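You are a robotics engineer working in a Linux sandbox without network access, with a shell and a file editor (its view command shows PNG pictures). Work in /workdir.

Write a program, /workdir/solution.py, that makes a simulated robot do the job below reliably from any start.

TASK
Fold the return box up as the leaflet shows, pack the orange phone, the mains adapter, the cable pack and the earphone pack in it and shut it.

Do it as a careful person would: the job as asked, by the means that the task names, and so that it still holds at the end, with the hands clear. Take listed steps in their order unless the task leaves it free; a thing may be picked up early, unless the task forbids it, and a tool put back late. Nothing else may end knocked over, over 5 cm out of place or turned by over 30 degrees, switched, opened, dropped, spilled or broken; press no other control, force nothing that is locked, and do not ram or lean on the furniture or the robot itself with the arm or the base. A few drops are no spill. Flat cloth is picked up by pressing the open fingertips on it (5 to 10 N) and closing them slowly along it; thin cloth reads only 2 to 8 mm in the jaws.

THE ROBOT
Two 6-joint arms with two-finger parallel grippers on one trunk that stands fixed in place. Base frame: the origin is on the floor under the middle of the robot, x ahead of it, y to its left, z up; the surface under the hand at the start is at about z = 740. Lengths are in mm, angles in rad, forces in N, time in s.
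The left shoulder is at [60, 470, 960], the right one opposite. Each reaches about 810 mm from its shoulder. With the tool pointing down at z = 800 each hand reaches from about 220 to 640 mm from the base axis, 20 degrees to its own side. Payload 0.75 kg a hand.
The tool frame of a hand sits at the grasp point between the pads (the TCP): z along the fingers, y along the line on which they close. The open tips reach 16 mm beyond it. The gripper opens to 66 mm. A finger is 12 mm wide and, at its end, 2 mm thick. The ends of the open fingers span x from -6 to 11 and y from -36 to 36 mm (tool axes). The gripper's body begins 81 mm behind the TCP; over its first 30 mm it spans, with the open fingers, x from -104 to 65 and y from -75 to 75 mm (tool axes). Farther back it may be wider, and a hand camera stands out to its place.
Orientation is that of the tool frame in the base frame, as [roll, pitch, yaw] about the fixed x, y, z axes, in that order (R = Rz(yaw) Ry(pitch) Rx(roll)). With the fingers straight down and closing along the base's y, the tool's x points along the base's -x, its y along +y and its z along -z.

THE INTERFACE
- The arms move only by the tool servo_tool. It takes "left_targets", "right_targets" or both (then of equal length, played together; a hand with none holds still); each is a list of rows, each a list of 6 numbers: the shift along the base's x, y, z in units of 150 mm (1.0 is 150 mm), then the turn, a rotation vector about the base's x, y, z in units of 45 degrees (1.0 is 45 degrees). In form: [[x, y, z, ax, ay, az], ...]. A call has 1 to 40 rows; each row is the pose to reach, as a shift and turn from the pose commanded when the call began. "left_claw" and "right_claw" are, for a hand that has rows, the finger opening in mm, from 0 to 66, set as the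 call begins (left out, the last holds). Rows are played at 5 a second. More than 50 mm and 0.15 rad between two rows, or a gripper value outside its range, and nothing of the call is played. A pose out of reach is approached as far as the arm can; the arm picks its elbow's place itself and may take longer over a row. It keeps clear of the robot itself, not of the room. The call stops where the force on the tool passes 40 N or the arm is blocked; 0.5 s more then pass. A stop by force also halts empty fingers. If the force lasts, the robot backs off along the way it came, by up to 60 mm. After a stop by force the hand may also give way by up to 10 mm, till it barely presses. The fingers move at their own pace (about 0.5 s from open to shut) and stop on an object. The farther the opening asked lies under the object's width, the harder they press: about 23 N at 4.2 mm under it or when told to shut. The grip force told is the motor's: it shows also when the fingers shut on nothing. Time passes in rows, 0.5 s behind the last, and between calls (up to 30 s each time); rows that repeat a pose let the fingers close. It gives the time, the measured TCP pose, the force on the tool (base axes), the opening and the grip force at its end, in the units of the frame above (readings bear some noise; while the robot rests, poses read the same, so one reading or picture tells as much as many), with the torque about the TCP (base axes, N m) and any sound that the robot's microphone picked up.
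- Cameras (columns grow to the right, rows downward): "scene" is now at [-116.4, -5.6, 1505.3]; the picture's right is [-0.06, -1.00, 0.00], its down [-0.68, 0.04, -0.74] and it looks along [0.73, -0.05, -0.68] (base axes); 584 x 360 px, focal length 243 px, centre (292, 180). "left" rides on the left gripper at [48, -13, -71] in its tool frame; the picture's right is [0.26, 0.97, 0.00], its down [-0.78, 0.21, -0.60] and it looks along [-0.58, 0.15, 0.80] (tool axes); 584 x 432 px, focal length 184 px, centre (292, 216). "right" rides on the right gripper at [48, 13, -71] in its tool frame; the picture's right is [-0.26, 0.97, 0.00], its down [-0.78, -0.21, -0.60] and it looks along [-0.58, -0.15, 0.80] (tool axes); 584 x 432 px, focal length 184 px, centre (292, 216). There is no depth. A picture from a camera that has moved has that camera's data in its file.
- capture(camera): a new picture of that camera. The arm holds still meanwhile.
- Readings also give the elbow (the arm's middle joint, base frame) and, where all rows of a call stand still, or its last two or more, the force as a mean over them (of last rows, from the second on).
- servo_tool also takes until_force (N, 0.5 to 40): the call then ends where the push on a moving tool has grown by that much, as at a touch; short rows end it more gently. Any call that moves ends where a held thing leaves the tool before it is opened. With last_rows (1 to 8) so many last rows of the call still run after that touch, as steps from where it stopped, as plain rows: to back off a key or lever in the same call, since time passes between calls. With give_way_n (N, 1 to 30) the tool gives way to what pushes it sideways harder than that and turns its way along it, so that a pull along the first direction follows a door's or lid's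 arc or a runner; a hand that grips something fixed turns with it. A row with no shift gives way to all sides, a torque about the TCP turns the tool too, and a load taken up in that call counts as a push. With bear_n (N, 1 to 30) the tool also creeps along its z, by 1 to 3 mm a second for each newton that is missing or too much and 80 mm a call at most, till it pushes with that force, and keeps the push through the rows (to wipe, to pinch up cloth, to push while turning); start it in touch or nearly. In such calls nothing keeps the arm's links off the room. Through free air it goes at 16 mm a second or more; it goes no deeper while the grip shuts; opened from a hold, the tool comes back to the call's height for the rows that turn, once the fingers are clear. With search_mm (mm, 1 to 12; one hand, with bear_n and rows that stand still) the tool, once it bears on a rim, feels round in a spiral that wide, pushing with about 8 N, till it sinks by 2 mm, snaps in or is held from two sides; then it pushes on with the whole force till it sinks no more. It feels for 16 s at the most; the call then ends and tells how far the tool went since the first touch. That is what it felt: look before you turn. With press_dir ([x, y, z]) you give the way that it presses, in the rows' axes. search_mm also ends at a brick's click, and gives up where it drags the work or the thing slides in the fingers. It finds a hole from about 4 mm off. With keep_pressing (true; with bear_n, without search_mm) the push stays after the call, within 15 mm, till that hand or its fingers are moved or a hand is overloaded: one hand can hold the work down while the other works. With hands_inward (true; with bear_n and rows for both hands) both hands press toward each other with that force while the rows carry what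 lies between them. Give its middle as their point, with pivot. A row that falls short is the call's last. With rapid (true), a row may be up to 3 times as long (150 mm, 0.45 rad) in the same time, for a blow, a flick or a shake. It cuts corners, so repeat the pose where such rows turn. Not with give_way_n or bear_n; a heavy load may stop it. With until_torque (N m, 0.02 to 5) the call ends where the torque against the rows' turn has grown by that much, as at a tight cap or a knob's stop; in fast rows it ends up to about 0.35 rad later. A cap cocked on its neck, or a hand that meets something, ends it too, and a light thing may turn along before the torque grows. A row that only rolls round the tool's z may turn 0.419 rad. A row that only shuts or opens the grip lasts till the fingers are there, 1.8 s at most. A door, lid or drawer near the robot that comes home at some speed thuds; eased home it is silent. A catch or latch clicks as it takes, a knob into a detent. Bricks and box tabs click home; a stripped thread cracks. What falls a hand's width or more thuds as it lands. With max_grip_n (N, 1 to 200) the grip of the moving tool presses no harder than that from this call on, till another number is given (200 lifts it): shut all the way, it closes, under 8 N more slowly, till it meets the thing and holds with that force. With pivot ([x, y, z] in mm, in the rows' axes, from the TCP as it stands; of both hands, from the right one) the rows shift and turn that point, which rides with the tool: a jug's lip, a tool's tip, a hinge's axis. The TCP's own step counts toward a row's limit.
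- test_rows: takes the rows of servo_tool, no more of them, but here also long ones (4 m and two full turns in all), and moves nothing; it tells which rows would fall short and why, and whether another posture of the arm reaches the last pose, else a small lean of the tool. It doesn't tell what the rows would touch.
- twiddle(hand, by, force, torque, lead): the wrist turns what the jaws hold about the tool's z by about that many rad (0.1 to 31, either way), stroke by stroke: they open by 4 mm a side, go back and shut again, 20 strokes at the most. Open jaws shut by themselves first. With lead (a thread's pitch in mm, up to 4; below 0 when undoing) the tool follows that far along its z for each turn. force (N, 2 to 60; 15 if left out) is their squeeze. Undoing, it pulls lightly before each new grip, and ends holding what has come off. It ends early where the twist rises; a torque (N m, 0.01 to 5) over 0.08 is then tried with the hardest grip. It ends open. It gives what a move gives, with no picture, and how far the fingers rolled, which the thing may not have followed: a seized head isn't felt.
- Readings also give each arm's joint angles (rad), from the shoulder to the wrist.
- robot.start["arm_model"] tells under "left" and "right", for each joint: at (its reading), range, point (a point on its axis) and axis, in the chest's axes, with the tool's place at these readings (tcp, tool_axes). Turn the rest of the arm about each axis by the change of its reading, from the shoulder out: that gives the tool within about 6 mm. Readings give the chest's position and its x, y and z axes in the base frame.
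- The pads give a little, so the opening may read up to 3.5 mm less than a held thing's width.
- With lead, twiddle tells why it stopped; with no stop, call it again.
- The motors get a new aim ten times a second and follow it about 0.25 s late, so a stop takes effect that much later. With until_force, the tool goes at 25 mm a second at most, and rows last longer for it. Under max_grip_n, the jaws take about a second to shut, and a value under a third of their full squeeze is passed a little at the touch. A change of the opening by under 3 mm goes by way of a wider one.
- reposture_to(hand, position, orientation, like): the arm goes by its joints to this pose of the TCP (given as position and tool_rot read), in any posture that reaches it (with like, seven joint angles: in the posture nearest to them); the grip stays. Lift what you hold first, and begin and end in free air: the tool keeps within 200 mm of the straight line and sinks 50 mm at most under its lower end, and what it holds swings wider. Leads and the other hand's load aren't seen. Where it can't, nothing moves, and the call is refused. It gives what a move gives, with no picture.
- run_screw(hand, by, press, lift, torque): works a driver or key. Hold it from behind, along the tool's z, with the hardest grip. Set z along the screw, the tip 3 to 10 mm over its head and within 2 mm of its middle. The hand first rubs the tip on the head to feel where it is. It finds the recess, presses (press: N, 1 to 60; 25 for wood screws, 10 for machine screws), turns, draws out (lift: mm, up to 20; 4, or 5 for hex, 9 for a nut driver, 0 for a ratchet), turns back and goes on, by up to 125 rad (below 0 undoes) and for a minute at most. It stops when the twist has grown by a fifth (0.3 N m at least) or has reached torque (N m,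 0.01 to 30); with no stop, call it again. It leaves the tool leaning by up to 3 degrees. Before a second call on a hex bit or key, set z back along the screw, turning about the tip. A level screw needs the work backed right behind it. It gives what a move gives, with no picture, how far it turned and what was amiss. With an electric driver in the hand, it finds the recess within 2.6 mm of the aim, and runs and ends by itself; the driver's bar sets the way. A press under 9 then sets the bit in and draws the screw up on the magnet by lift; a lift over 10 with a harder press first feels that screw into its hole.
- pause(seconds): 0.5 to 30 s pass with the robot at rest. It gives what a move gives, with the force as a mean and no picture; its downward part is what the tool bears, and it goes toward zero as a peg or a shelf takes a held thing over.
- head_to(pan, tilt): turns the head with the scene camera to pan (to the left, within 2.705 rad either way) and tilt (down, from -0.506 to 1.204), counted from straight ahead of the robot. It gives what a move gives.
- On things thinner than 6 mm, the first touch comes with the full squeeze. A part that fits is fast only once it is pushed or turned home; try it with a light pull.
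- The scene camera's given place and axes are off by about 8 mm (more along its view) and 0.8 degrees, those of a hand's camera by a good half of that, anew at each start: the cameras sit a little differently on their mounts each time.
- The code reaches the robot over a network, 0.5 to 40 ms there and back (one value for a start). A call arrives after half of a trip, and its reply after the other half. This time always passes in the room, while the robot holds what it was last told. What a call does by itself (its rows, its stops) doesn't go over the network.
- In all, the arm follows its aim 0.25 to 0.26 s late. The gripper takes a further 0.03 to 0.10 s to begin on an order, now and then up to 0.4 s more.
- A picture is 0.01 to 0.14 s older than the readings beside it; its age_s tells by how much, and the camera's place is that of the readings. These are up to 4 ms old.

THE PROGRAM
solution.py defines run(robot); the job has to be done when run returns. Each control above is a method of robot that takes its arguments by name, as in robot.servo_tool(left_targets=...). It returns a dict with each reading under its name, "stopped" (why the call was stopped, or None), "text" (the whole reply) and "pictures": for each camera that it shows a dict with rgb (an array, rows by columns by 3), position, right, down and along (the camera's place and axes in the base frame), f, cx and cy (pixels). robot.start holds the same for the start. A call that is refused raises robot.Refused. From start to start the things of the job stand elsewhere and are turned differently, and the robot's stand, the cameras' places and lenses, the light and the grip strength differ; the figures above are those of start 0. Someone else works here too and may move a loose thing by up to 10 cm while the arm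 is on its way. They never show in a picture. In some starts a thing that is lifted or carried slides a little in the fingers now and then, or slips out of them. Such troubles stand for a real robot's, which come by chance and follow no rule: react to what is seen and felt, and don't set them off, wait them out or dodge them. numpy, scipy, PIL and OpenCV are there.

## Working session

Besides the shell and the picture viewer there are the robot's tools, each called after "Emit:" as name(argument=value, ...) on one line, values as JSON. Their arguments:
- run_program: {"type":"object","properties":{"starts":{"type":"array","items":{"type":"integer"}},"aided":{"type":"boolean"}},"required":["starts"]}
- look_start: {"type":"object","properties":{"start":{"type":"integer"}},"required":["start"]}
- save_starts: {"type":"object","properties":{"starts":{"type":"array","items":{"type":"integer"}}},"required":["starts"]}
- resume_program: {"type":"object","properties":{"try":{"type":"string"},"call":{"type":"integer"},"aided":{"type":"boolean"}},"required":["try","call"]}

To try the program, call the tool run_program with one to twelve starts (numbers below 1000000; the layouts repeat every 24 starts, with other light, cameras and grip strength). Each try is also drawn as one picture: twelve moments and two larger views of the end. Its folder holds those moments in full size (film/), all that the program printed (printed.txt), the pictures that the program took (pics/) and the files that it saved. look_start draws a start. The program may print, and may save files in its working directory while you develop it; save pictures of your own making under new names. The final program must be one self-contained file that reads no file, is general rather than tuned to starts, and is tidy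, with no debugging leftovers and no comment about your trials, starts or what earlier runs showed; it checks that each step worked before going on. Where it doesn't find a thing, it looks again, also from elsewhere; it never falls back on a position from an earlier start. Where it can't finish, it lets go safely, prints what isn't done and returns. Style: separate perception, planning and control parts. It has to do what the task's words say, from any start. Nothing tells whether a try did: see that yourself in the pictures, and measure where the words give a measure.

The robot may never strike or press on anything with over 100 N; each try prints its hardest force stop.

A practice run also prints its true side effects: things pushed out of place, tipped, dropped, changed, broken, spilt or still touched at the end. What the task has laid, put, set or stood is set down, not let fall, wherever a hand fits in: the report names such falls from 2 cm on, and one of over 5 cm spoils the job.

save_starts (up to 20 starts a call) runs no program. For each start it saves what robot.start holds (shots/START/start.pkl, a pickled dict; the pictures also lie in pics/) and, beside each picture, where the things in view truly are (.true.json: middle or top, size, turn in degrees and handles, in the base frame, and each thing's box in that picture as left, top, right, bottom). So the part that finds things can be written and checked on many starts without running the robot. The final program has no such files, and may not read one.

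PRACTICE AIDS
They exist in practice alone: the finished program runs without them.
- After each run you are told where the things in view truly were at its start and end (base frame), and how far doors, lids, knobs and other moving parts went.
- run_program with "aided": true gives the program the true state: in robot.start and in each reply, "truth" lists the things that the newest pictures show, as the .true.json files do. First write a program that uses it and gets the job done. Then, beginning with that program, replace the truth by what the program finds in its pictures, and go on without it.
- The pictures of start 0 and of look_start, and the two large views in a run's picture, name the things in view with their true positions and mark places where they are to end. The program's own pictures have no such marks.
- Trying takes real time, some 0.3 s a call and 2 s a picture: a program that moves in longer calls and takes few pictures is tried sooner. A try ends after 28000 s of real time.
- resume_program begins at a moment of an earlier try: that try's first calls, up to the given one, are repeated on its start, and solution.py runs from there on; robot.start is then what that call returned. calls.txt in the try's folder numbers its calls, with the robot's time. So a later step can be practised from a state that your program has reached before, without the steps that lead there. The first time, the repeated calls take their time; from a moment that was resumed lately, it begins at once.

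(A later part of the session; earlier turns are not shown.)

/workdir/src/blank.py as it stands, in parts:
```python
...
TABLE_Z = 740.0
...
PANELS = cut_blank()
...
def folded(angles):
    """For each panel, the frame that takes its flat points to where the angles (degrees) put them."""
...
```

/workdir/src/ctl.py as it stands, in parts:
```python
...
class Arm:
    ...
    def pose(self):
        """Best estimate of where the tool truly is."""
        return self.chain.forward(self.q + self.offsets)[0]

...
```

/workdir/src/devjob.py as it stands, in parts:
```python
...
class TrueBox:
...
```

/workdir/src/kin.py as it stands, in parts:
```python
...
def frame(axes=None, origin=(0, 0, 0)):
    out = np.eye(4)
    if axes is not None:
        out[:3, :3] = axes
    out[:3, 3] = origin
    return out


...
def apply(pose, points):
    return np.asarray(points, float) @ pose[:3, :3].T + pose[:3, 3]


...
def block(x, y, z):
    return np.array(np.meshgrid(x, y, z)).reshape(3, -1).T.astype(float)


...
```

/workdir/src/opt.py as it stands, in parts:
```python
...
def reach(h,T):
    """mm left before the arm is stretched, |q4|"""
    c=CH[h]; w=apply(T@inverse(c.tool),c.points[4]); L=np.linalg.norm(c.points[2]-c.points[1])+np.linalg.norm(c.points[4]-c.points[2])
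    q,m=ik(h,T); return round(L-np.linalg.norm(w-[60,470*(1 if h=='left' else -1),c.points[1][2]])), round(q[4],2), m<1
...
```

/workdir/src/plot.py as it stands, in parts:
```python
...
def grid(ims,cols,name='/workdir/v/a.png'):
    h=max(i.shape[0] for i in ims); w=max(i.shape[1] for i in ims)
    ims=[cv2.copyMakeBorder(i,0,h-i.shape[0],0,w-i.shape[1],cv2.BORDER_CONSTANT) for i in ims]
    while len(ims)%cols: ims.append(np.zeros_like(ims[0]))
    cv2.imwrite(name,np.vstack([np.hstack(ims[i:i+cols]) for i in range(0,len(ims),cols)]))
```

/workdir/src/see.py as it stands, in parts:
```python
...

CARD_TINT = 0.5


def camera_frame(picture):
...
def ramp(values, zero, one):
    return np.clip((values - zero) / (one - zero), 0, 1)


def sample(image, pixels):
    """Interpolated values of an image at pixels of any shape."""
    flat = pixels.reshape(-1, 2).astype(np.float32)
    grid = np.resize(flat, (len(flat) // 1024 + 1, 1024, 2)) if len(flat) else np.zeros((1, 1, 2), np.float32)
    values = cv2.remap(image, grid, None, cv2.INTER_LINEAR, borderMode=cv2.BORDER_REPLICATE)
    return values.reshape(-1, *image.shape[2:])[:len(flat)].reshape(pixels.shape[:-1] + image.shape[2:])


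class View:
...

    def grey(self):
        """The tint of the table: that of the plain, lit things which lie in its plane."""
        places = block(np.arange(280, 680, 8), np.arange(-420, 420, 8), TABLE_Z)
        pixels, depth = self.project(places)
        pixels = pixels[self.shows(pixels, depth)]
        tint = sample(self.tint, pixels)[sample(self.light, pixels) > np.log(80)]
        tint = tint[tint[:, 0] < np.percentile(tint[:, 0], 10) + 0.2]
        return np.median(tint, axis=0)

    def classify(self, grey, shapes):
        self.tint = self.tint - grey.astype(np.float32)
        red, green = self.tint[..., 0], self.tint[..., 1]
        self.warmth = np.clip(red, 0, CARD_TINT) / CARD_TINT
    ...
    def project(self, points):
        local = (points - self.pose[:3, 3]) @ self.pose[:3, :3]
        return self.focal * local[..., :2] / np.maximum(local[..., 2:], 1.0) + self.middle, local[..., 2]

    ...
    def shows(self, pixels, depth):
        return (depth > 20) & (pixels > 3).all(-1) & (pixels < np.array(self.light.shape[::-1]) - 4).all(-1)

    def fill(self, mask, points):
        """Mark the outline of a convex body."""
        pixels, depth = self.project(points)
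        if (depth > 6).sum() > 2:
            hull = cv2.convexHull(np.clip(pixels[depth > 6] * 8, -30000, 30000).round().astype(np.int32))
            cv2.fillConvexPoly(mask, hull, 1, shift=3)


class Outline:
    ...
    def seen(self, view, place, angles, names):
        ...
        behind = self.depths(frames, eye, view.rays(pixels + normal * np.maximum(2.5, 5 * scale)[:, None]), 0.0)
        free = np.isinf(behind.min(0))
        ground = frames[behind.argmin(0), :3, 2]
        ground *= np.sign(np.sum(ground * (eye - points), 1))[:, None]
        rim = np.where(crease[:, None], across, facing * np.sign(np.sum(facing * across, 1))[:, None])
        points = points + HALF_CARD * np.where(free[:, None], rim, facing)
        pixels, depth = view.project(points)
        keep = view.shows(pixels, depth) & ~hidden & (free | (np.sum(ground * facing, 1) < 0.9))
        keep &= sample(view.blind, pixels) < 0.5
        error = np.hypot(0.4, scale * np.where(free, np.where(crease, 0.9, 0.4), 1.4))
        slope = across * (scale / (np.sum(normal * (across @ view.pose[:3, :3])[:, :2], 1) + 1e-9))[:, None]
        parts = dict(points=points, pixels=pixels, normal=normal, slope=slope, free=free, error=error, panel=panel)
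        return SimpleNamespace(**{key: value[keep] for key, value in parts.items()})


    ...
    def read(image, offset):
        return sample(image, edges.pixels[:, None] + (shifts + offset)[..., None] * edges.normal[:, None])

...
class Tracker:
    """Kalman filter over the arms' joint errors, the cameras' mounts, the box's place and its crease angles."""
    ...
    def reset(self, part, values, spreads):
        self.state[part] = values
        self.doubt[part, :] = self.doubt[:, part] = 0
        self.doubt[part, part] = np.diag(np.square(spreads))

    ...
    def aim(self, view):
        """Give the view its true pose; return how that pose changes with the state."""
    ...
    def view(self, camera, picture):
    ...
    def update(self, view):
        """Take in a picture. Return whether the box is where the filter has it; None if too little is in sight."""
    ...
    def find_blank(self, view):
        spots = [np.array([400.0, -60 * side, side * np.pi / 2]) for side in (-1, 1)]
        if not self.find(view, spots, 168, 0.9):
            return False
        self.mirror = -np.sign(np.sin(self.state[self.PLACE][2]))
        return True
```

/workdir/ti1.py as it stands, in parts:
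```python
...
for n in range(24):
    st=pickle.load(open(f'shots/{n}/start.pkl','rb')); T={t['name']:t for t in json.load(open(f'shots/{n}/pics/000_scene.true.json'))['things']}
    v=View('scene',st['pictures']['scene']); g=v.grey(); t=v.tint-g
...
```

```bash
cd /workdir && cat > src/things.py <<'E'
from see import *

ITEMS = {"orange phone": (108.0, 46.0, 16.0), "mains adapter": (50.0, 38.0, 22.0),
         "cable pack": (70.0, 46.0, 20.0), "earphone pack": (62.0, 44.0, 19.0)}
CELL = 4.0
GROUND = np.stack(np.meshgrid(np.arange(170, 820, CELL), np.arange(-620, 620, CELL), indexing="ij"), -1)


def upright(x, y, yaw, z=TABLE_Z):
    return frame(rot(UP * yaw), [x, y, z])


def from_above(view, image, height=TABLE_Z):
    """An image as it lies on the ground grid at this height; zero where the view does not reach."""
    pixels, depth = view.project(np.dstack([GROUND, np.full(GROUND.shape[:2], height)]))
    return sample(image.astype(np.float32), pixels) * view.shows(pixels, depth)


def item_colour(view, name):
    """How much each pixel has the colour that marks this item."""
    red, green = view.tint[..., 0], view.tint[..., 1]
    if name == "orange phone":
        mark = ramp(red, 0.58, 0.8) * ramp(green - 0.6 * red, 0.05, -0.05)
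    elif name == "mains adapter":
        mark = ramp(view.light - view.table_light, -0.4, -0.75) * ramp(np.abs(view.tint).max(2), 0.3, 0.18)
    elif name == "cable pack":
        mark = ramp(np.minimum(green - red / 2, green - red), 0.07, 0.2)
    else:
        mark = ramp(np.minimum(red / 2 - green, -green), 0.07, 0.22)
    return mark * ~view.robot


class ItemFit:
    """Fits an item's block to a picture, by the steps of colour round its outline and the colours on it."""

    def __init__(self, view, name, floor):
        self.view, self.size, self.floor = view, np.array(ITEMS[name]), floor
        self.mark = item_colour(view, name).astype(np.float32)
        self.colours = np.dstack([view.light, 1.5 * view.tint]).astype(np.float32)
        self.clear = (~view.robot).astype(np.float32)
        white = ramp(view.light - view.table_light, 0.02, 0.18) * ramp(np.abs(view.tint[..., 0]), 0.3, 0.2)
        self.body = np.maximum(self.mark, white * name.endswith("pack")).astype(np.float32)
        self.corners = np.array([(1, -1), (1, 1), (-1, 1), (-1, -1)]) * self.size[:2] / 2

    def rims(self, spots):
        """Pixels on the outline for each spot (x, y, yaw), and their outward normals."""
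        cos, sin = np.cos(spots[:, 2:]), np.sin(spots[:, 2:])
        x, y = self.corners.T
        first = np.stack([spots[:, :1] + cos * x - sin * y, spots[:, 1:2] + sin * x + cos * y], -1)
        second = np.roll(first, -1, 1)
        facing = np.sum((second - first)[..., ::-1] * [1, -1] * (self.view.pose[:2, 3] - first), -1) > 0
        height = self.floor + np.where(facing, 0.0, self.size[2])[..., None]
        a, b = (self.view.project(np.concatenate([p, height], -1))[0] for p in (first, second))
        normal = (b - a)[..., ::-1] * [-1, 1] / (np.linalg.norm(b - a, axis=-1, keepdims=True) + 1e-9)
        return a[:, :, None] + (b - a)[:, :, None] * np.linspace(0.14, 0.86, 7)[:, None], normal[:, :, None]

    def scores(self, spots, width):
        pixels, normal = self.rims(spots)
        inner, outer = pixels - width * normal, pixels + width * normal
        step = np.linalg.norm(sample(self.colours, inner) - sample(self.colours, outer), axis=-1)
        body = sample(self.body, inner - normal) - sample(self.body, outer + normal)
        seen = sample(self.clear, outer) * sample(self.clear, inner) * self.view.shows(pixels, np.inf)
        return np.mean(seen * (step / (step + 0.25) + 0.6 * body) + (1 - seen) * 0.25, axis=(1, 2))

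    def best(self, centre, span):
        """The best spot within span of centre, and its score."""
        scale = self.view.focal / self.view.project(np.r_[centre, self.floor])[1]
        step = max(span / 7, 3.0)
        shifts = np.arange(-span, span + 1, step)
        spots = block(centre[0] + shifts, centre[1] + shifts, np.arange(0, np.pi, 0.13))
        scores = self.scores(spots, max(1.0, 0.7 * step * scale))
        found = []
        for _ in range(3):
            spot, size = spots[scores.argmax()], np.array([step, step, 0.13])
            scores[np.abs(np.sin(spots[:, 2] - spot[2])) < 0.45] = -1
            for _ in range(5):
                size /= 2
                tries = spot + block(*[np.arange(-2, 3)] * 3) * size
                near = self.scores(tries, max(0.9, size[0] * scale))
                spot = tries[near.argmax()]
            found.append((near.max(), spot))
        return max(found, key=lambda pair: pair[0])

    def marked(self, spot):
        """The share of the block's picture that has the item's colour."""
        mask = np.zeros(self.mark.shape, np.uint8)
        half = self.size / 2
        self.view.fill(mask, apply(upright(*spot, self.floor), block(half[0] * np.array([-1, 1]), half[1] * np.array([-1, 1]), (0, self.size[2]))))
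        return float(np.sum(self.mark * mask) / max(np.sum(self.clear * mask), 1))


def find_item(view, name, allowed, floor=TABLE_Z):
    """The item's pose, if the view shows it in the allowed part of the ground grid."""
    fit, (length, width, height) = ItemFit(view, name, floor), ITEMS[name]
    marks = from_above(view, fit.mark, floor + height / 2)
    blobs = cv2.GaussianBlur(marks, (0, 0), 0.3 * length / CELL) - cv2.GaussianBlur(marks, (0, 0), 0.9 * length / CELL)
    blobs *= allowed
    found = []
    while len(found) < 4 and blobs.max() > 0.03:
        centre = GROUND[np.unravel_index(blobs.argmax(), blobs.shape)]
        blobs[np.linalg.norm(GROUND - centre, axis=2) < 0.7 * length] = 0
        score, spot = fit.best(centre, 21.0)
        found.append((score * (fit.marked(spot) > (0.5 if name == "mains adapter" else 0.12)), spot))
    view.note = [round(s, 2) for s, _ in found]  # dev
    score, spot = max(found, key=lambda pair: pair[0], default=(0.0, None))
    return upright(*spot, floor) if score > 0.6 else None


def footprint(points, margin=0.0):
    """The ground cells within margin of the points' convex outline."""
    mask = np.zeros(GROUND.shape[:2], np.uint8)
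    cells = (np.asarray(points)[:, :2] - GROUND[0, 0])[:, ::-1] / CELL
    cv2.fillConvexPoly(mask, cv2.convexHull((cells * 8).round().astype(np.int32)), 1, shift=3)
    return clearance(mask == 0) <= margin


def clearance(free):
    """For each ground cell, the distance to the nearest one that is not free."""
    return cv2.distanceTransform(free.astype(np.uint8), cv2.DIST_L2, 5) * CELL


def at_cells(grid, points):
    return sample(grid.astype(np.float32), (np.asarray(points)[..., :2] - GROUND[0, 0])[..., ::-1] / CELL)


def item_corners(name, pose):
    length, width, height = ITEMS[name]
    return apply(pose, block((-length / 2, length / 2), (-width / 2, width / 2), (0, height)))


def bare_table(view, beside):
    """The ground cells where a scene view shows the bare table that reaches the cells in beside."""
    light = cv2.GaussianBlur(view.light, (0, 0), 0.8)
    rough = np.hypot(cv2.Sobel(light, cv2.CV_32F, 1, 0), cv2.Sobel(light, cv2.CV_32F, 0, 1)) / 8
    tint = np.abs(cv2.GaussianBlur(view.tint, (0, 0), 1.2)).max(2)
    plain = (rough < 0.022) & (tint < 0.055) & (light > view.table_light - 0.6) & (light < view.table_light + 0.22)
    plain = cv2.morphologyEx((from_above(view, plain & ~view.robot) > 0.5).astype(np.uint8), cv2.MORPH_OPEN, np.ones((3, 3), np.uint8))
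    _, labels = cv2.connectedComponents(plain, connectivity=4)
    counts = np.bincount(labels[beside & (plain > 0)], minlength=1)
    return np.isin(labels, np.flatnonzero(counts > 25))


def front_edge(view, table):
    """The x of the table's front edge before the robot, as far as it is in sight."""
    top = (from_above(view, view.light - view.table_light + 0.45) > 0) & (clearance(~table) < 16) & (from_above(view, view.card) < 0.2)
    columns = [(y, GROUND[top[:, k].argmax(), k, 0]) for k, y in enumerate(GROUND[0, :, 1]) if abs(y) < 400 and top[:40, k].any()]
    y, x = np.array(columns).T
    slopes = np.linspace(-0.1, 0.1, 41)
    levels = x - slopes[:, None] * y
    votes = (np.abs(levels[:, :, None] - levels[:, None]) < 3).sum(2)
    slope, column = np.unravel_index(votes.argmax(), votes.shape)
    return float(np.mean(levels[slope][np.abs(levels[slope] - levels[slope, column]) < 3]) - CELL / 2), slopes[slope]
E
python - <<'E'
s=open('/workdir/src/see.py').read()
s=s.replace('''    def grey(self):
        """The tint of the table: that of the plain, lit things which lie in its plane."""
        places = block(np.arange(280, 680, 8), np.arange(-420, 420, 8), TABLE_Z)
        pixels, depth = self.project(places)
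        pixels = pixels[self.shows(pixels, depth)]
        tint = sample(self.tint, pixels)[sample(self.light, pixels) > np.log(80)]
        tint = tint[tint[:, 0] < np.percentile(tint[:, 0], 10) + 0.2]
        return np.median(tint, axis=0)

    def classify(self, grey, shapes):
        self.tint = self.tint - grey.astype(np.float32)
''','''    def on_table(self):
        """Tint and light at the lit places in the table's plane."""
        pixels, depth = self.project(block(np.arange(280, 680, 8), np.arange(-420, 420, 8), TABLE_Z))
        pixels = pixels[self.shows(pixels, depth)]
        light = sample(self.light, pixels)
        return sample(self.tint, pixels)[light > np.log(75)], light[light > np.log(75)]

    def grey(self):
        """The tint of the table, the least warm of the things that fill much of its plane."""
        tint, _ = self.on_table()
        return np.median(tint[tint[:, 0] < np.percentile(tint[:, 0], 10) + 0.2], axis=0)

    def classify(self, grey, shapes):
        self.tint = self.tint - grey.astype(np.float32)
        tint, light = self.on_table()
        self.table_light = np.median(np.r_[light[np.abs(tint).max(1) < 0.06], np.log(130)])
''')
open('/workdir/src/see.py','w').write(s)
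E
cat > ti2.py <<'E'
from tcal import *
from things import *
import json
ims=[]
def err(P,t):
    if P is None: return 'NONE'
    yaw=np.radians(t['yaw']+90*(t['size'][1]>t['size'][0])); a=(np.degrees(np.arctan2(P[1,0],P[0,0])-yaw)+90)%180-90; d=P[:2,3]-t['centre'][:2]
    return f'{d[0]:.0f},{d[1]:.0f},{a:.0f}'
for run in ('069_start7','069_start0','069_start3','069_start9','069_start16','069_start19'):
    log=pickle.load(open(glob.glob(f'runs/{run}*')[0]+'/log.pkl','rb')); st=log[0][2]; B=TrueBox(); B.update(st)
    arms={h:Arm(st,h) for h in HANDS}; tr=Tracker(st,arms); V=[]
    for i,(n,k,r) in enumerate(log[1:],1):
        if n=='servo_tool':
            for h in HANDS: arms[h].read(r)
        if n=='capture':
            B.update(r); c=k['camera']; v=tr.view(c,r['pictures'][c]); ok=tr.find_blank(v) if not V else tr.update(v); V.append(v)
    tr.reset(tr.SHAKE,0,tr.shake); v=V[0]; tr.aim(v); t0=time.time(); out=[]
    allowed=(np.abs(GROUND[...,1])<560)&(GROUND[...,0]<790)
    for n in ITEMS:
        P=find_item(v,n,allowed); out.append(f'{n[:3]} {err(P,B.items[n])} {v.note}')
        if P is None: continue
        w=min(V[1:],key=lambda w:np.linalg.norm(apply(w.pose,[0,0,150])-P[:3,3])); Q=find_item(w,n,np.linalg.norm(GROUND-P[:2,3],axis=2)<40); out.append(f'| {err(Q,B.items[n])} {w.note};')
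    box=np.any([footprint(apply(tr.place,np.c_[p.outline,0*p.outline[:,0]]),40) for p in PANELS.values()],0)
    tab=bare_table(v,box); e=front_edge(v,tab); print(run[4:],(tr.place-B.place)[:2,3].round(),*out,f'{time.time()-t0:.1f}s',np.round(e,2))
    im=np.dstack([from_above(v,v.rgb[...,k]) for k in(2,1,0)]); im[tab]*=[.7,1.1,.7]; im=np.clip(im,0,255).astype('u1')
    for y in range(0,310,4): im[int(round((e[0]+e[1]*GROUND[0,y,1]-170)/4)),y]=(0,0,255)
    ims.append(cv2.resize(im[::-1,::-1],None,fx=2,fy=2))
grid(ims,2)
E
python ti2.py | sed 's/np.float..//g'
```

```text
start7 [-7.  1.] ora -7,1,-0 [(1.27), (0.65)] | -3,4,-1 [(1.27)]; mai 453,-640,-62 [(0.91), (0.58), (0.44), (0.44)] | 476,-635,-30 [(0.54), (0.6), (0.6), (0.45)]; cab -9,3,5 [(1.17), (0.76), (0.82)] | -10,1,1 [(1.27)]; ear -6,-1,-10 [(1.11), (0.8)] | -9,2,1 [(1.21), (0.57)]; 1.1s [211.  -0.]
start0 [-6. -2.] ora -11,-4,1 [(0.92), (0.57)] | -4,-0,0 [(1.38)]; mai -9,-4,4 [(1.22), (0.53), (0.76), (0.77)] | -3,-1,2 [(0.83), (0.83), (0.46), (0.65)]; cab -6,-5,-2 [(1.26), (0.77), (0.47), (0.0)] | -5,-1,1 [(1.27)]; ear -7,-7,1 [(1.13), (1.13), (0.7)] | -7,-3,-0 [(1.27), (0.68)]; 1.0s [244.3  -0. ]
start3 [5. 3.] ora 3,3,-0 [(1.23), (0.6), (0.0)] | 1,3,0 [(1.4)]; mai -277,-727,-81 [(0.0), (0.89), (0.0), (0.45)] | NONE []; cab 11,0,-3 [(1.17), (0.71), (0.54)] | 10,5,1 [(1.12), (0.58)]; ear 9,2,-3 [(1.19), (1.05), (0.59)] | 9,4,0 [(1.2), (0.61)]; 1.0s [223.7  -0. ]
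start9 [6. 3.] ora 5,3,-3 [(1.26), (0.6), (0.54)] | 5,8,0 [(1.36)]; mai 498,-640,-61 [(0.8), (0.79), (0.81), (0.81)] | 517,-677,-31 [(0.63), (1.05), (0.0)]; cab 8,2,-7 [(1.23), (1.02), (0.57), (0.0)] | 9,6,-0 [(1.22), (0.59)]; ear 6,3,-4 [(1.25), (0.99), (0.61)] | 8,4,0 [(1.2), (0.7)]; 1.3s [255.1  -0. ]
start16 [-2.  4.] ora -5,4,-0 [(1.16), (0.55)] | -9,7,0 [(1.39)]; mai -413,-739,-88 [(0.91), (0.75), (0.86), (0.0)] | NONE [(0.47), (0.47)]; cab 2,5,-3 [(1.02), (0.62), (0.55)] | 5,6,2 [(1.23), (0.6)]; ear 8,-1,4 [(0.96), (1.0)] | 3,3,1 [(1.26), (0.63)]; 0.9s [245.8  -0. ]
start19 [ 4. -0.] ora 2,-2,0 [(1.25), (0.66), (0.54)] | 5,-5,-0 [(1.37)]; mai 4,-1,-0 [(1.22), (0.77), (0.75), (0.78)] | 5,-3,-1 [(1.13), (0.63), (0.49), (0.64)]; cab 3,-4,0 [(1.09), (1.04), (0.64)] | 6,-1,-1 [(1.11)]; ear 2,-2,-2 [(1.05), (1.05), (1.05)] | 4,-0,-0 [(1.2), (0.66)]; 1.2s [220.7  -0. ]
```

View /workdir/v/a.png

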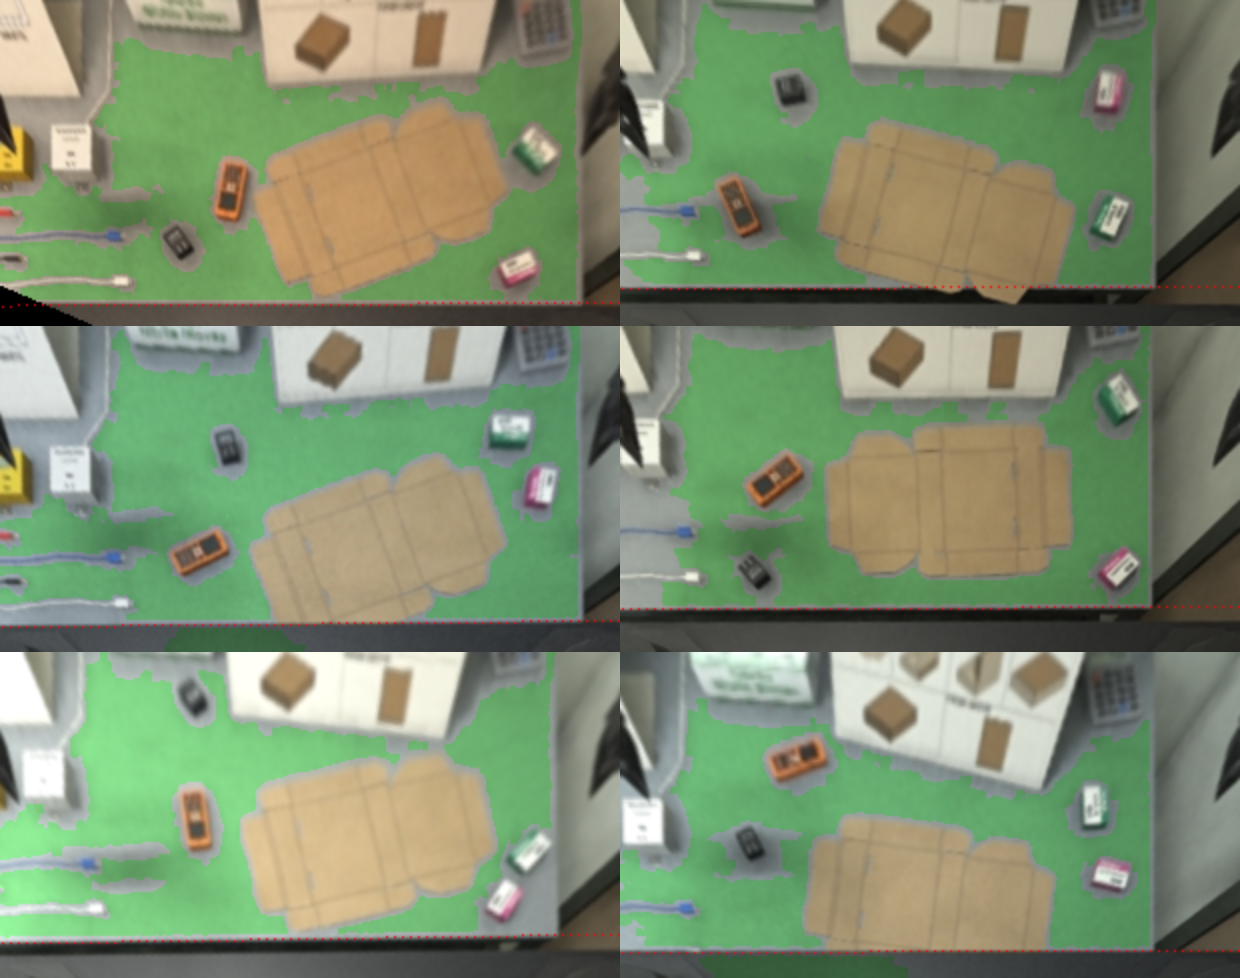

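```bash
cd /workdir && python - <<'E'
s=open('/workdir/src/things.py').read()
a=s.index('    def marked(self, spot):'); b=s.index('def footprint')
s=s[:a]+'''    def marked(self, spot):
        """The shares of the block's picture, and of a ring round it, that have the item's colour."""
        masks = np.zeros((3, *self.mark.shape), np.uint8)
        for mask, margin in zip(masks, (0, 5, 18)):
            self.view.fill(mask, item_corners(self.name, upright(*spot, self.floor), margin))
        return [np.sum(self.mark * mask) / max(np.sum(self.clear * mask), 1) for mask in (masks[0], masks[2] > masks[1])]


def find_item(view, name, allowed, floor=TABLE_Z):
    """The item's pose, if the view shows it in the allowed part of the ground grid."""
    fit, (length, width, height) = ItemFit(view, name, floor), ITEMS[name]
    marks = from_above(view, fit.mark, floor + height / 2)
    blobs = cv2.GaussianBlur(marks, (0, 0), 0.25 * length / CELL) - cv2.GaussianBlur(marks, (0, 0), 0.7 * length / CELL)
    blobs *= allowed
    found = []
    while len(found) < 5 and blobs.max() > 0.03:
        centre = GROUND[np.unravel_index(blobs.argmax(), blobs.shape)]
        blobs[np.linalg.norm(GROUND - centre, axis=2) < length] = 0
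        score, spot = fit.best(centre, 21.0)
        inside, around = fit.marked(spot)
        if inside > (0.55 if name == "mains adapter" else 0.12):
            found.append((score - 0.8 * around, spot))
    view.note = [round(s, 2) for s, _ in found]  # dev
    score, spot = max(found, key=lambda pair: pair[0], default=(0.0, None))
    return upright(*spot, floor) if score > 0.72 else None


'''+s[b:]
s=s.replace('self.view, self.size, self.floor = view, np.array(ITEMS[name]), floor','self.view, self.name, self.size, self.floor = view, name, np.array(ITEMS[name]), floor')
s=s.replace('''def item_corners(name, pose):
    length, width, height = ITEMS[name]
''','''def item_corners(name, pose, margin=0.0):
    length, width, height = np.add(ITEMS[name], [2 * margin, 2 * margin, 0])
''')
s=s.replace("(light > view.table_light - 0.6)","(light > view.table_light - 0.45)")
open('/workdir/src/things.py','w').write(s)
s=open('/workdir/ti2.py').read()
s=s.replace('''    allowed=(np.abs(GROUND[...,1])<560)&(GROUND[...,0]<790)
''','''    box=np.any([footprint(apply(tr.place,np.c_[p.outline,0*p.outline[:,0]]),40) for p in PANELS.values()],0)
    allowed=clearance(footprint(GROUND[bare_table(v,box)]))>8
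''')
open('/workdir/ti2.py','w').write(s)
E
python ti2.py | sed 's/np.float..//g'
cat > ti3.py <<'E'
from tcal import *
from things import *
ims=[]
for n in range(24):
    st=pickle.load(open(f'shots/{n}/start.pkl','rb')); arms={h:Arm(st,h) for h in HANDS}; tr=Tracker(st,arms); v=tr.view('scene',st['pictures']['scene']); ok=tr.find_blank(v)
    box=np.any([footprint(apply(tr.place,np.c_[p.outline,0*p.outline[:,0]]),40) for p in PANELS.values()],0)
    tab=bare_table(v,box); e=front_edge(v,tab)
    im=np.dstack([from_above(v,v.rgb[...,k]) for k in(2,1,0)]); im[tab]*=[.7,1.1,.7]; im=np.clip(im,0,255).astype('u1')
    for x in (400,500,600,700): im[int((x-170)/4),::4]=(0,0,255)
    im=im[::-1,::-1].copy(); cv2.putText(im,f'{n} {ok} {tr.fit.share:.2f} e{e[0]:.0f} {e[1]:.2f}',(2,14),0,.5,(0,255,255),2); ims.append(im)
grid(ims,4)
E
python ti3.py
```

```text
start7 [-7.  1.] ora -7,1,-0 [(1.27)] | -4,4,-0 [(1.08)]; mai -6,2,-1 [(0.83), (1.2), (0.76)] | -4,2,-1 [(0.97)]; cab -9,3,5 [(1.17)] | -10,1,1 [(1.27)]; ear -6,0,-8 [(1.11)] | -9,2,1 [(1.21)]; 1.4s [211.  -0.]
start0 [-6. -2.] ora -15,-7,1 [(0.76), (0.54)] | -4,0,0 [(1.38)]; mai NONE [(0.65), (0.59), (0.65), (0.65)] cab -6,-5,-2 [(1.26), (0.43)] | -5,-1,1 [(1.27)]; ear -7,-7,2 [(1.13)] | -7,-3,-0 [(1.27)]; 1.0s [244.3  -0. ]
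start3 [5. 3.] ora 3,3,0 [(1.23)] | 1,3,0 [(1.4)]; mai NONE [] cab 11,1,-3 [(1.17)] | 10,5,1 [(1.12)]; ear 8,2,-3 [(1.19), (0.64)] | 9,4,0 [(1.2)]; 1.5s [223.7  -0. ]
start9 [6. 3.] ora 5,3,-3 [(1.26)] | 5,8,0 [(1.36)]; mai NONE [(0.56), (0.68), (0.51), (0.6)] cab 8,2,-7 [(1.23)] | 9,6,-1 [(1.22)]; ear 6,3,-5 [(1.25), (0.69)] | 8,4,0 [(1.19)]; 1.4s [255.1  -0. ]
start16 [-2.  4.] ora -7,4,1 [(1.13)] | -9,7,0 [(1.39)]; mai NONE [(0.52), (0.61), (0.46), (0.53), (0.49)] cab 2,5,-2 [(1.02), (0.44)] | 5,6,2 [(1.22)]; ear NONE [] 1.0s [245.8  -0. ]
start19 [ 4. -0.] ora 2,-2,0 [(1.25)] | 5,-5,-0 [(1.37)]; mai 4,-1,-0 [(1.22), (0.52), (0.48)] | 5,-3,-1 [(1.09)]; cab 3,-4,0 [(1.1), (0.54)] | 5,-1,-1 [(1.11)]; ear 2,-2,-2 [(1.05), (1.05)] | 4,-0,-0 [(1.2)]; 1.1s [220.7  -0. ]
```

View /workdir/v/a.png

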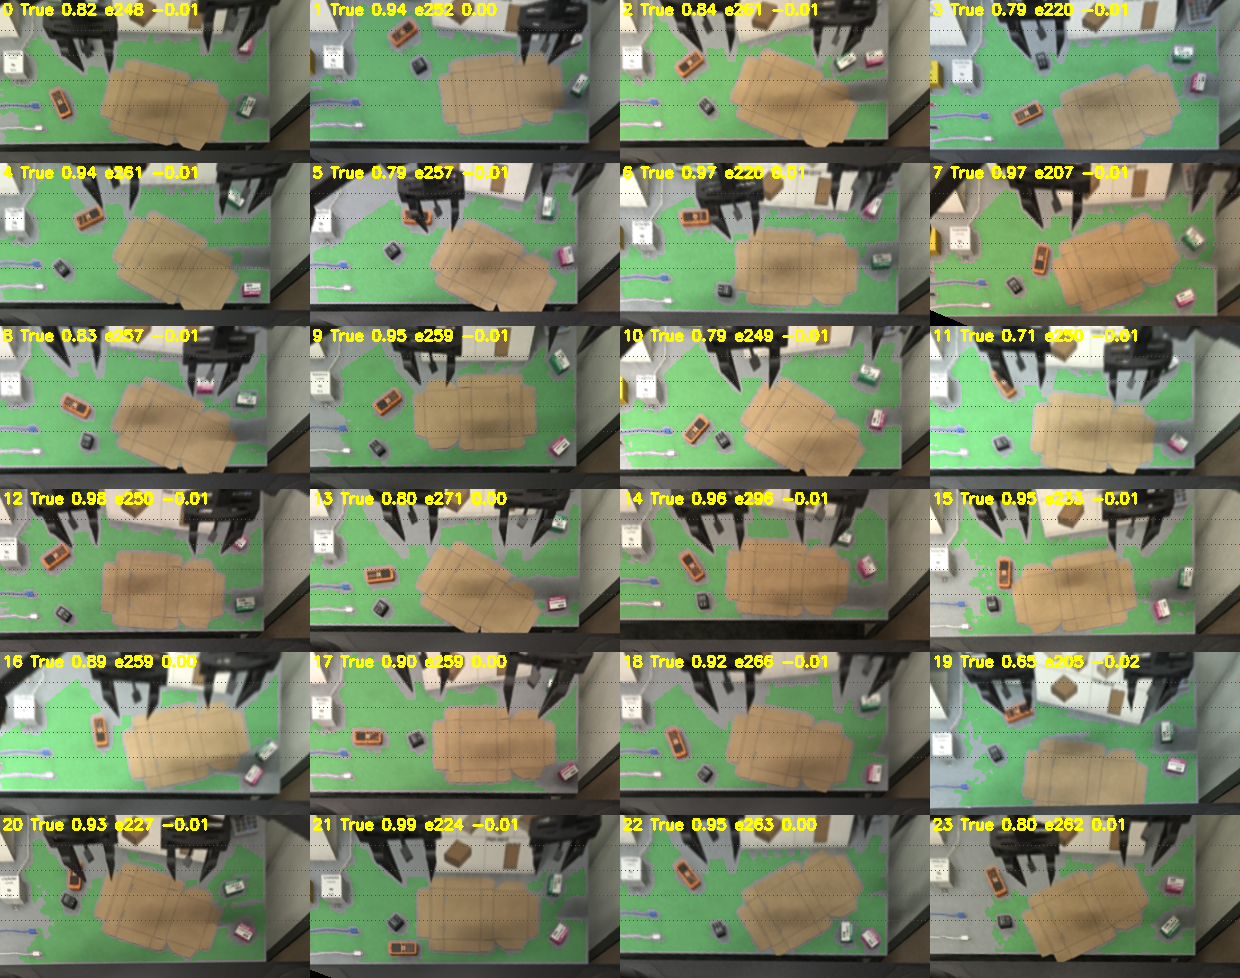

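```bash
cd /workdir && df -h . | tail -1 && du -sh runs && python - <<'E'
s=open('/workdir/src/things.py').read()
a=s.index('def item_colour'); b=s.index('    def rims')
s=s[:a]+'''def local_light(view, size):
    """How much lighter each pixel is than its surroundings, which are some times size (pixels) wide."""
    light = np.where(view.robot, view.table_light, view.light).astype(np.float32)
    small = cv2.resize(light, None, fx=min(5 / size, 1.0), fy=min(5 / size, 1.0), interpolation=cv2.INTER_AREA)
    around = cv2.medianBlur((small * 40).round().astype(np.uint8), 13).astype(np.float32) / 40
    return view.light - cv2.resize(around, light.shape[::-1])


def item_colours(view, name, size):
    """How much each pixel has the colour that marks this item, and how much any of its colours."""
    red, green, light = view.tint[..., 0], view.tint[..., 1], local_light(view, size)
    dark = ramp(light, -0.25, -0.55)
    white = ramp(light, 0.04, 0.18) * ramp(np.abs(red), 0.3, 0.2)
    mark, other = {
        "orange phone": (ramp(red, 0.55, 0.75) * ramp(green - 0.6 * red, 0.03, -0.05), dark),
        "mains adapter": (dark * ramp(np.abs(view.tint).max(2), 0.26, 0.16), 0.0),
        "cable pack": (ramp(np.minimum(green - red / 2, green - red), 0.07, 0.2), white),
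        "earphone pack": (ramp(np.minimum(red / 2 - green, -green), 0.07, 0.22), white),
    }[name]
    return (mark * ~view.robot).astype(np.float32), np.maximum(mark, other).astype(np.float32)


class ItemFit:
    """Fits an item's block to a picture, by the steps of colour round its outline and the colours on it."""

    def __init__(self, view, name, floor, distance):
        self.view, self.name, self.size, self.floor = view, name, np.array(ITEMS[name]), floor
        self.mark, self.body = item_colours(view, name, self.size[0] * view.focal / distance)
        self.colours = np.dstack([view.light, 1.5 * view.tint]).astype(np.float32)
        self.clear = (~view.robot).astype(np.float32)
        self.corners = np.array([(1, -1), (1, 1), (-1, 1), (-1, -1)]) * self.size[:2] / 2

'''+s[b:]
s=s.replace('''    fit, (length, width, height) = ItemFit(view, name, floor), ITEMS[name]
''','''    length, _, height = ITEMS[name]
    fit = ItemFit(view, name, floor, np.linalg.norm(np.r_[GROUND[allowed].mean(0), floor] - view.pose[:3, 3]))
''')
a=s.index('def bare_table')
s=s[:a]+'''def box_corners(place, angles, name):
    return apply(place @ folded(angles)[name], np.c_[PANELS[name].outline, np.zeros(len(PANELS[name].outline))])


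def box_footprint(places, angles, margin):
    """The ground cells within margin of the box at any of these places."""
    covered = np.any([footprint(box_corners(place, angles, name)) for place in places for name in PANELS], 0)
    return clearance(~covered) <= margin


class Table:
    """What a scene view shows of the table round the box: its top, its bare parts and its front edge."""

    def __init__(self, view, beside):
        light = cv2.GaussianBlur(view.light, (0, 0), 0.8)
        rough = np.hypot(cv2.Sobel(light, cv2.CV_32F, 1, 0), cv2.Sobel(light, cv2.CV_32F, 0, 1)) / 8
        tint = np.abs(cv2.GaussianBlur(view.tint, (0, 0), 1.2)).max(2)
        plain = (rough < 0.025) & (tint < 0.06) & (np.abs(light - view.table_light + 0.16) < 0.38) & ~view.robot
        plain = (from_above(view, plain) > 0.5) & (GROUND[..., 0] > PLATFORM_X)
        plain = cv2.morphologyEx(plain.astype(np.uint8), cv2.MORPH_OPEN, np.ones((3, 3), np.uint8))
        _, labels = cv2.connectedComponents(plain, connectivity=4)
        joined = np.isin(labels, np.flatnonzero(np.bincount(labels[beside & (plain > 0)], minlength=1) > 25))
        self.edge = self.front_edge(view, joined)
        right = np.percentile(GROUND[joined][:, 1], 0.3) - 4
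        self.top = (GROUND[..., 0] > self.edge) & (GROUND[..., 1] > right) & (GROUND[..., 1] < 540)
        self.bare = self.top & (plain > 0) & (joined | (GROUND[..., 0] < 540))

    @staticmethod
    def front_edge(view, bare):
        lit = from_above(view, view.light - view.table_light + 0.45) > 0
        top = (lit & (clearance(~bare) < 16) & (from_above(view, view.card) < 0.2))[:40, np.abs(GROUND[0, :, 1]) < 380]
        firsts = GROUND[top.argmax(0)[top.any(0)], 0, 0]
        common = firsts[(np.abs(firsts[:, None] - firsts) <= CELL).sum(1).argmax()]
        return float(firsts[np.abs(firsts - common) <= CELL].mean() - CELL / 2)
'''
s=s.replace('''    return clearance(mask == 0) <= margin
''','''    return clearance(mask == 0) <= margin if margin else mask > 0
''')
open('/workdir/src/things.py','w').write(s)
s=open('/workdir/src/see.py').read()
s=s.replace("CARD_TINT = 0.5\n","CARD_TINT = 0.5\nPLATFORM_X = 220.0      # the robot's own platform hides what lies nearer\n")
s=s.replace('''        keep &= sample(view.blind, pixels) < 0.5
''','''        keep &= np.maximum(sample(view.blind, pixels), sample(view.blind, pixels + 2.5 * normal)) < 0.5
        keep &= points[:, 0] > PLATFORM_X + 6
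''')
open('/workdir/src/see.py','w').write(s)
s=open('/workdir/ti2.py').read()
s=s.replace("allowed=clearance(footprint(GROUND[bare_table(v,box)]))>8","T=Table(v,box); allowed=T.top").replace("tab=bare_table(v,box); e=front_edge(v,tab);","tab=T.bare; e=(T.edge,0);")
open('/workdir/ti2.py','w').write(s)
E
python ti2.py | sed 's/np.float..//g'; python - <<'E'
import pickle
st=pickle.load(open('/workdir/shots/0/start.pkl','rb')); print(st['arm_model']['left']['range'], st['arm_model']['left']['point'], st['arm_model']['left']['tcp'])
E
```

```text
/dev/vda        252G  2.3G   79G   3% /
788M	runs
start7 [-7.  1.] ora -8,-0,1 [(1.32)] | -3,3,-1 [(1.17)]; mai -6,1,-1 [(0.89), (0.85), (0.93), (1.18), (0.82)] | -4,2,0 [(1.03)]; cab -6,2,1 [(1.2)] | -10,1,1 [(1.28)]; ear -6,-2,-7 [(1.16)] | -9,2,1 [(1.21)]; 1.0s [210.5   0. ]
start0 [-6. -2.] ora -11,-8,3 [(1.08), (0.53)] | -4,-1,1 [(1.22)]; mai -8,-5,-0 [(1.3), (0.67), (0.74), (0.7), (0.7)] | -4,-2,1 [(0.89)]; cab -5,-5,-2 [(1.26), (0.47)] | -5,-1,0 [(1.27)]; ear -5,-7,2 [(1.16), (1.01)] | -7,-3,-0 [(1.27)]; 1.1s [244.   0.]
start3 [5. 2.] ora 2,1,2 [(1.31)] | 1,2,-0 [(1.13)]; mai 6,3,1 [(1.19), (0.74), (0.69), (0.69), (0.53)] | 1,2,1 [(0.84)]; cab 11,0,-4 [(1.19)] | 10,6,0 [(1.18)]; ear 8,1,-4 [(1.21), (0.64)] | 9,4,0 [(1.21)]; 1.5s [222.9   0. ]
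start9 [6. 3.] ora 5,1,-2 [(1.34)] | 4,8,0 [(1.09)]; mai 4,1,5 [(1.14), (0.66), (0.77)] | 5,5,-1 [(0.92)]; cab 9,3,-4 [(1.25)] | 9,6,-0 [(1.22)]; ear 6,4,-4 [(1.26), (0.69)] | 8,4,-0 [(1.22)]; 1.7s [255.2   0. ]
start16 [-2.  4.] ora -7,3,-0 [(1.26)] | -9,7,0 [(1.18)]; mai -3,7,3 [(1.19), (0.84), (0.65), (1.19)] | -13,10,0 [(0.83)]; cab 2,4,-2 [(1.07), (0.5)] | 5,6,2 [(1.25)]; ear 8,-1,3 [(1.11)] | 3,2,1 [(1.26)]; 1.4s [245.4   0. ]
start19 [ 5. -0.] ora 2,-2,-0 [(1.32)] | 4,-6,-0 [(1.09)]; mai 5,-1,1 [(1.26), (0.85), (0.69), (0.76), (0.64)] | 5,-4,-1 [(1.1)]; cab 4,-4,0 [(1.1), (0.56)] | 6,-1,-1 [(1.11)]; ear 3,-2,-2 [(1.05), (1.05)] | 5,-0,0 [(1.2)]; 0.9s [221.8   0. ]
[[-3.05433, 3.05433], [-1.81514, 1.22173], [0.0, 0.0], [0.03491, 3.10669], [-3.05433, 3.05433], [-1.8326, 2.19911], [-3.05433, 3.05433]] [[60.0, 470.0, -48.0], [60.0, 470.0, 0.0], [60.0, 470.0, 0.0], [132.8, 380.9, 283.4], [258.8, 226.9, 263.4], [321.8, 149.8, 253.5], [321.0, 150.8, 148.7]] [320.4, 151.8, 53.7]
```

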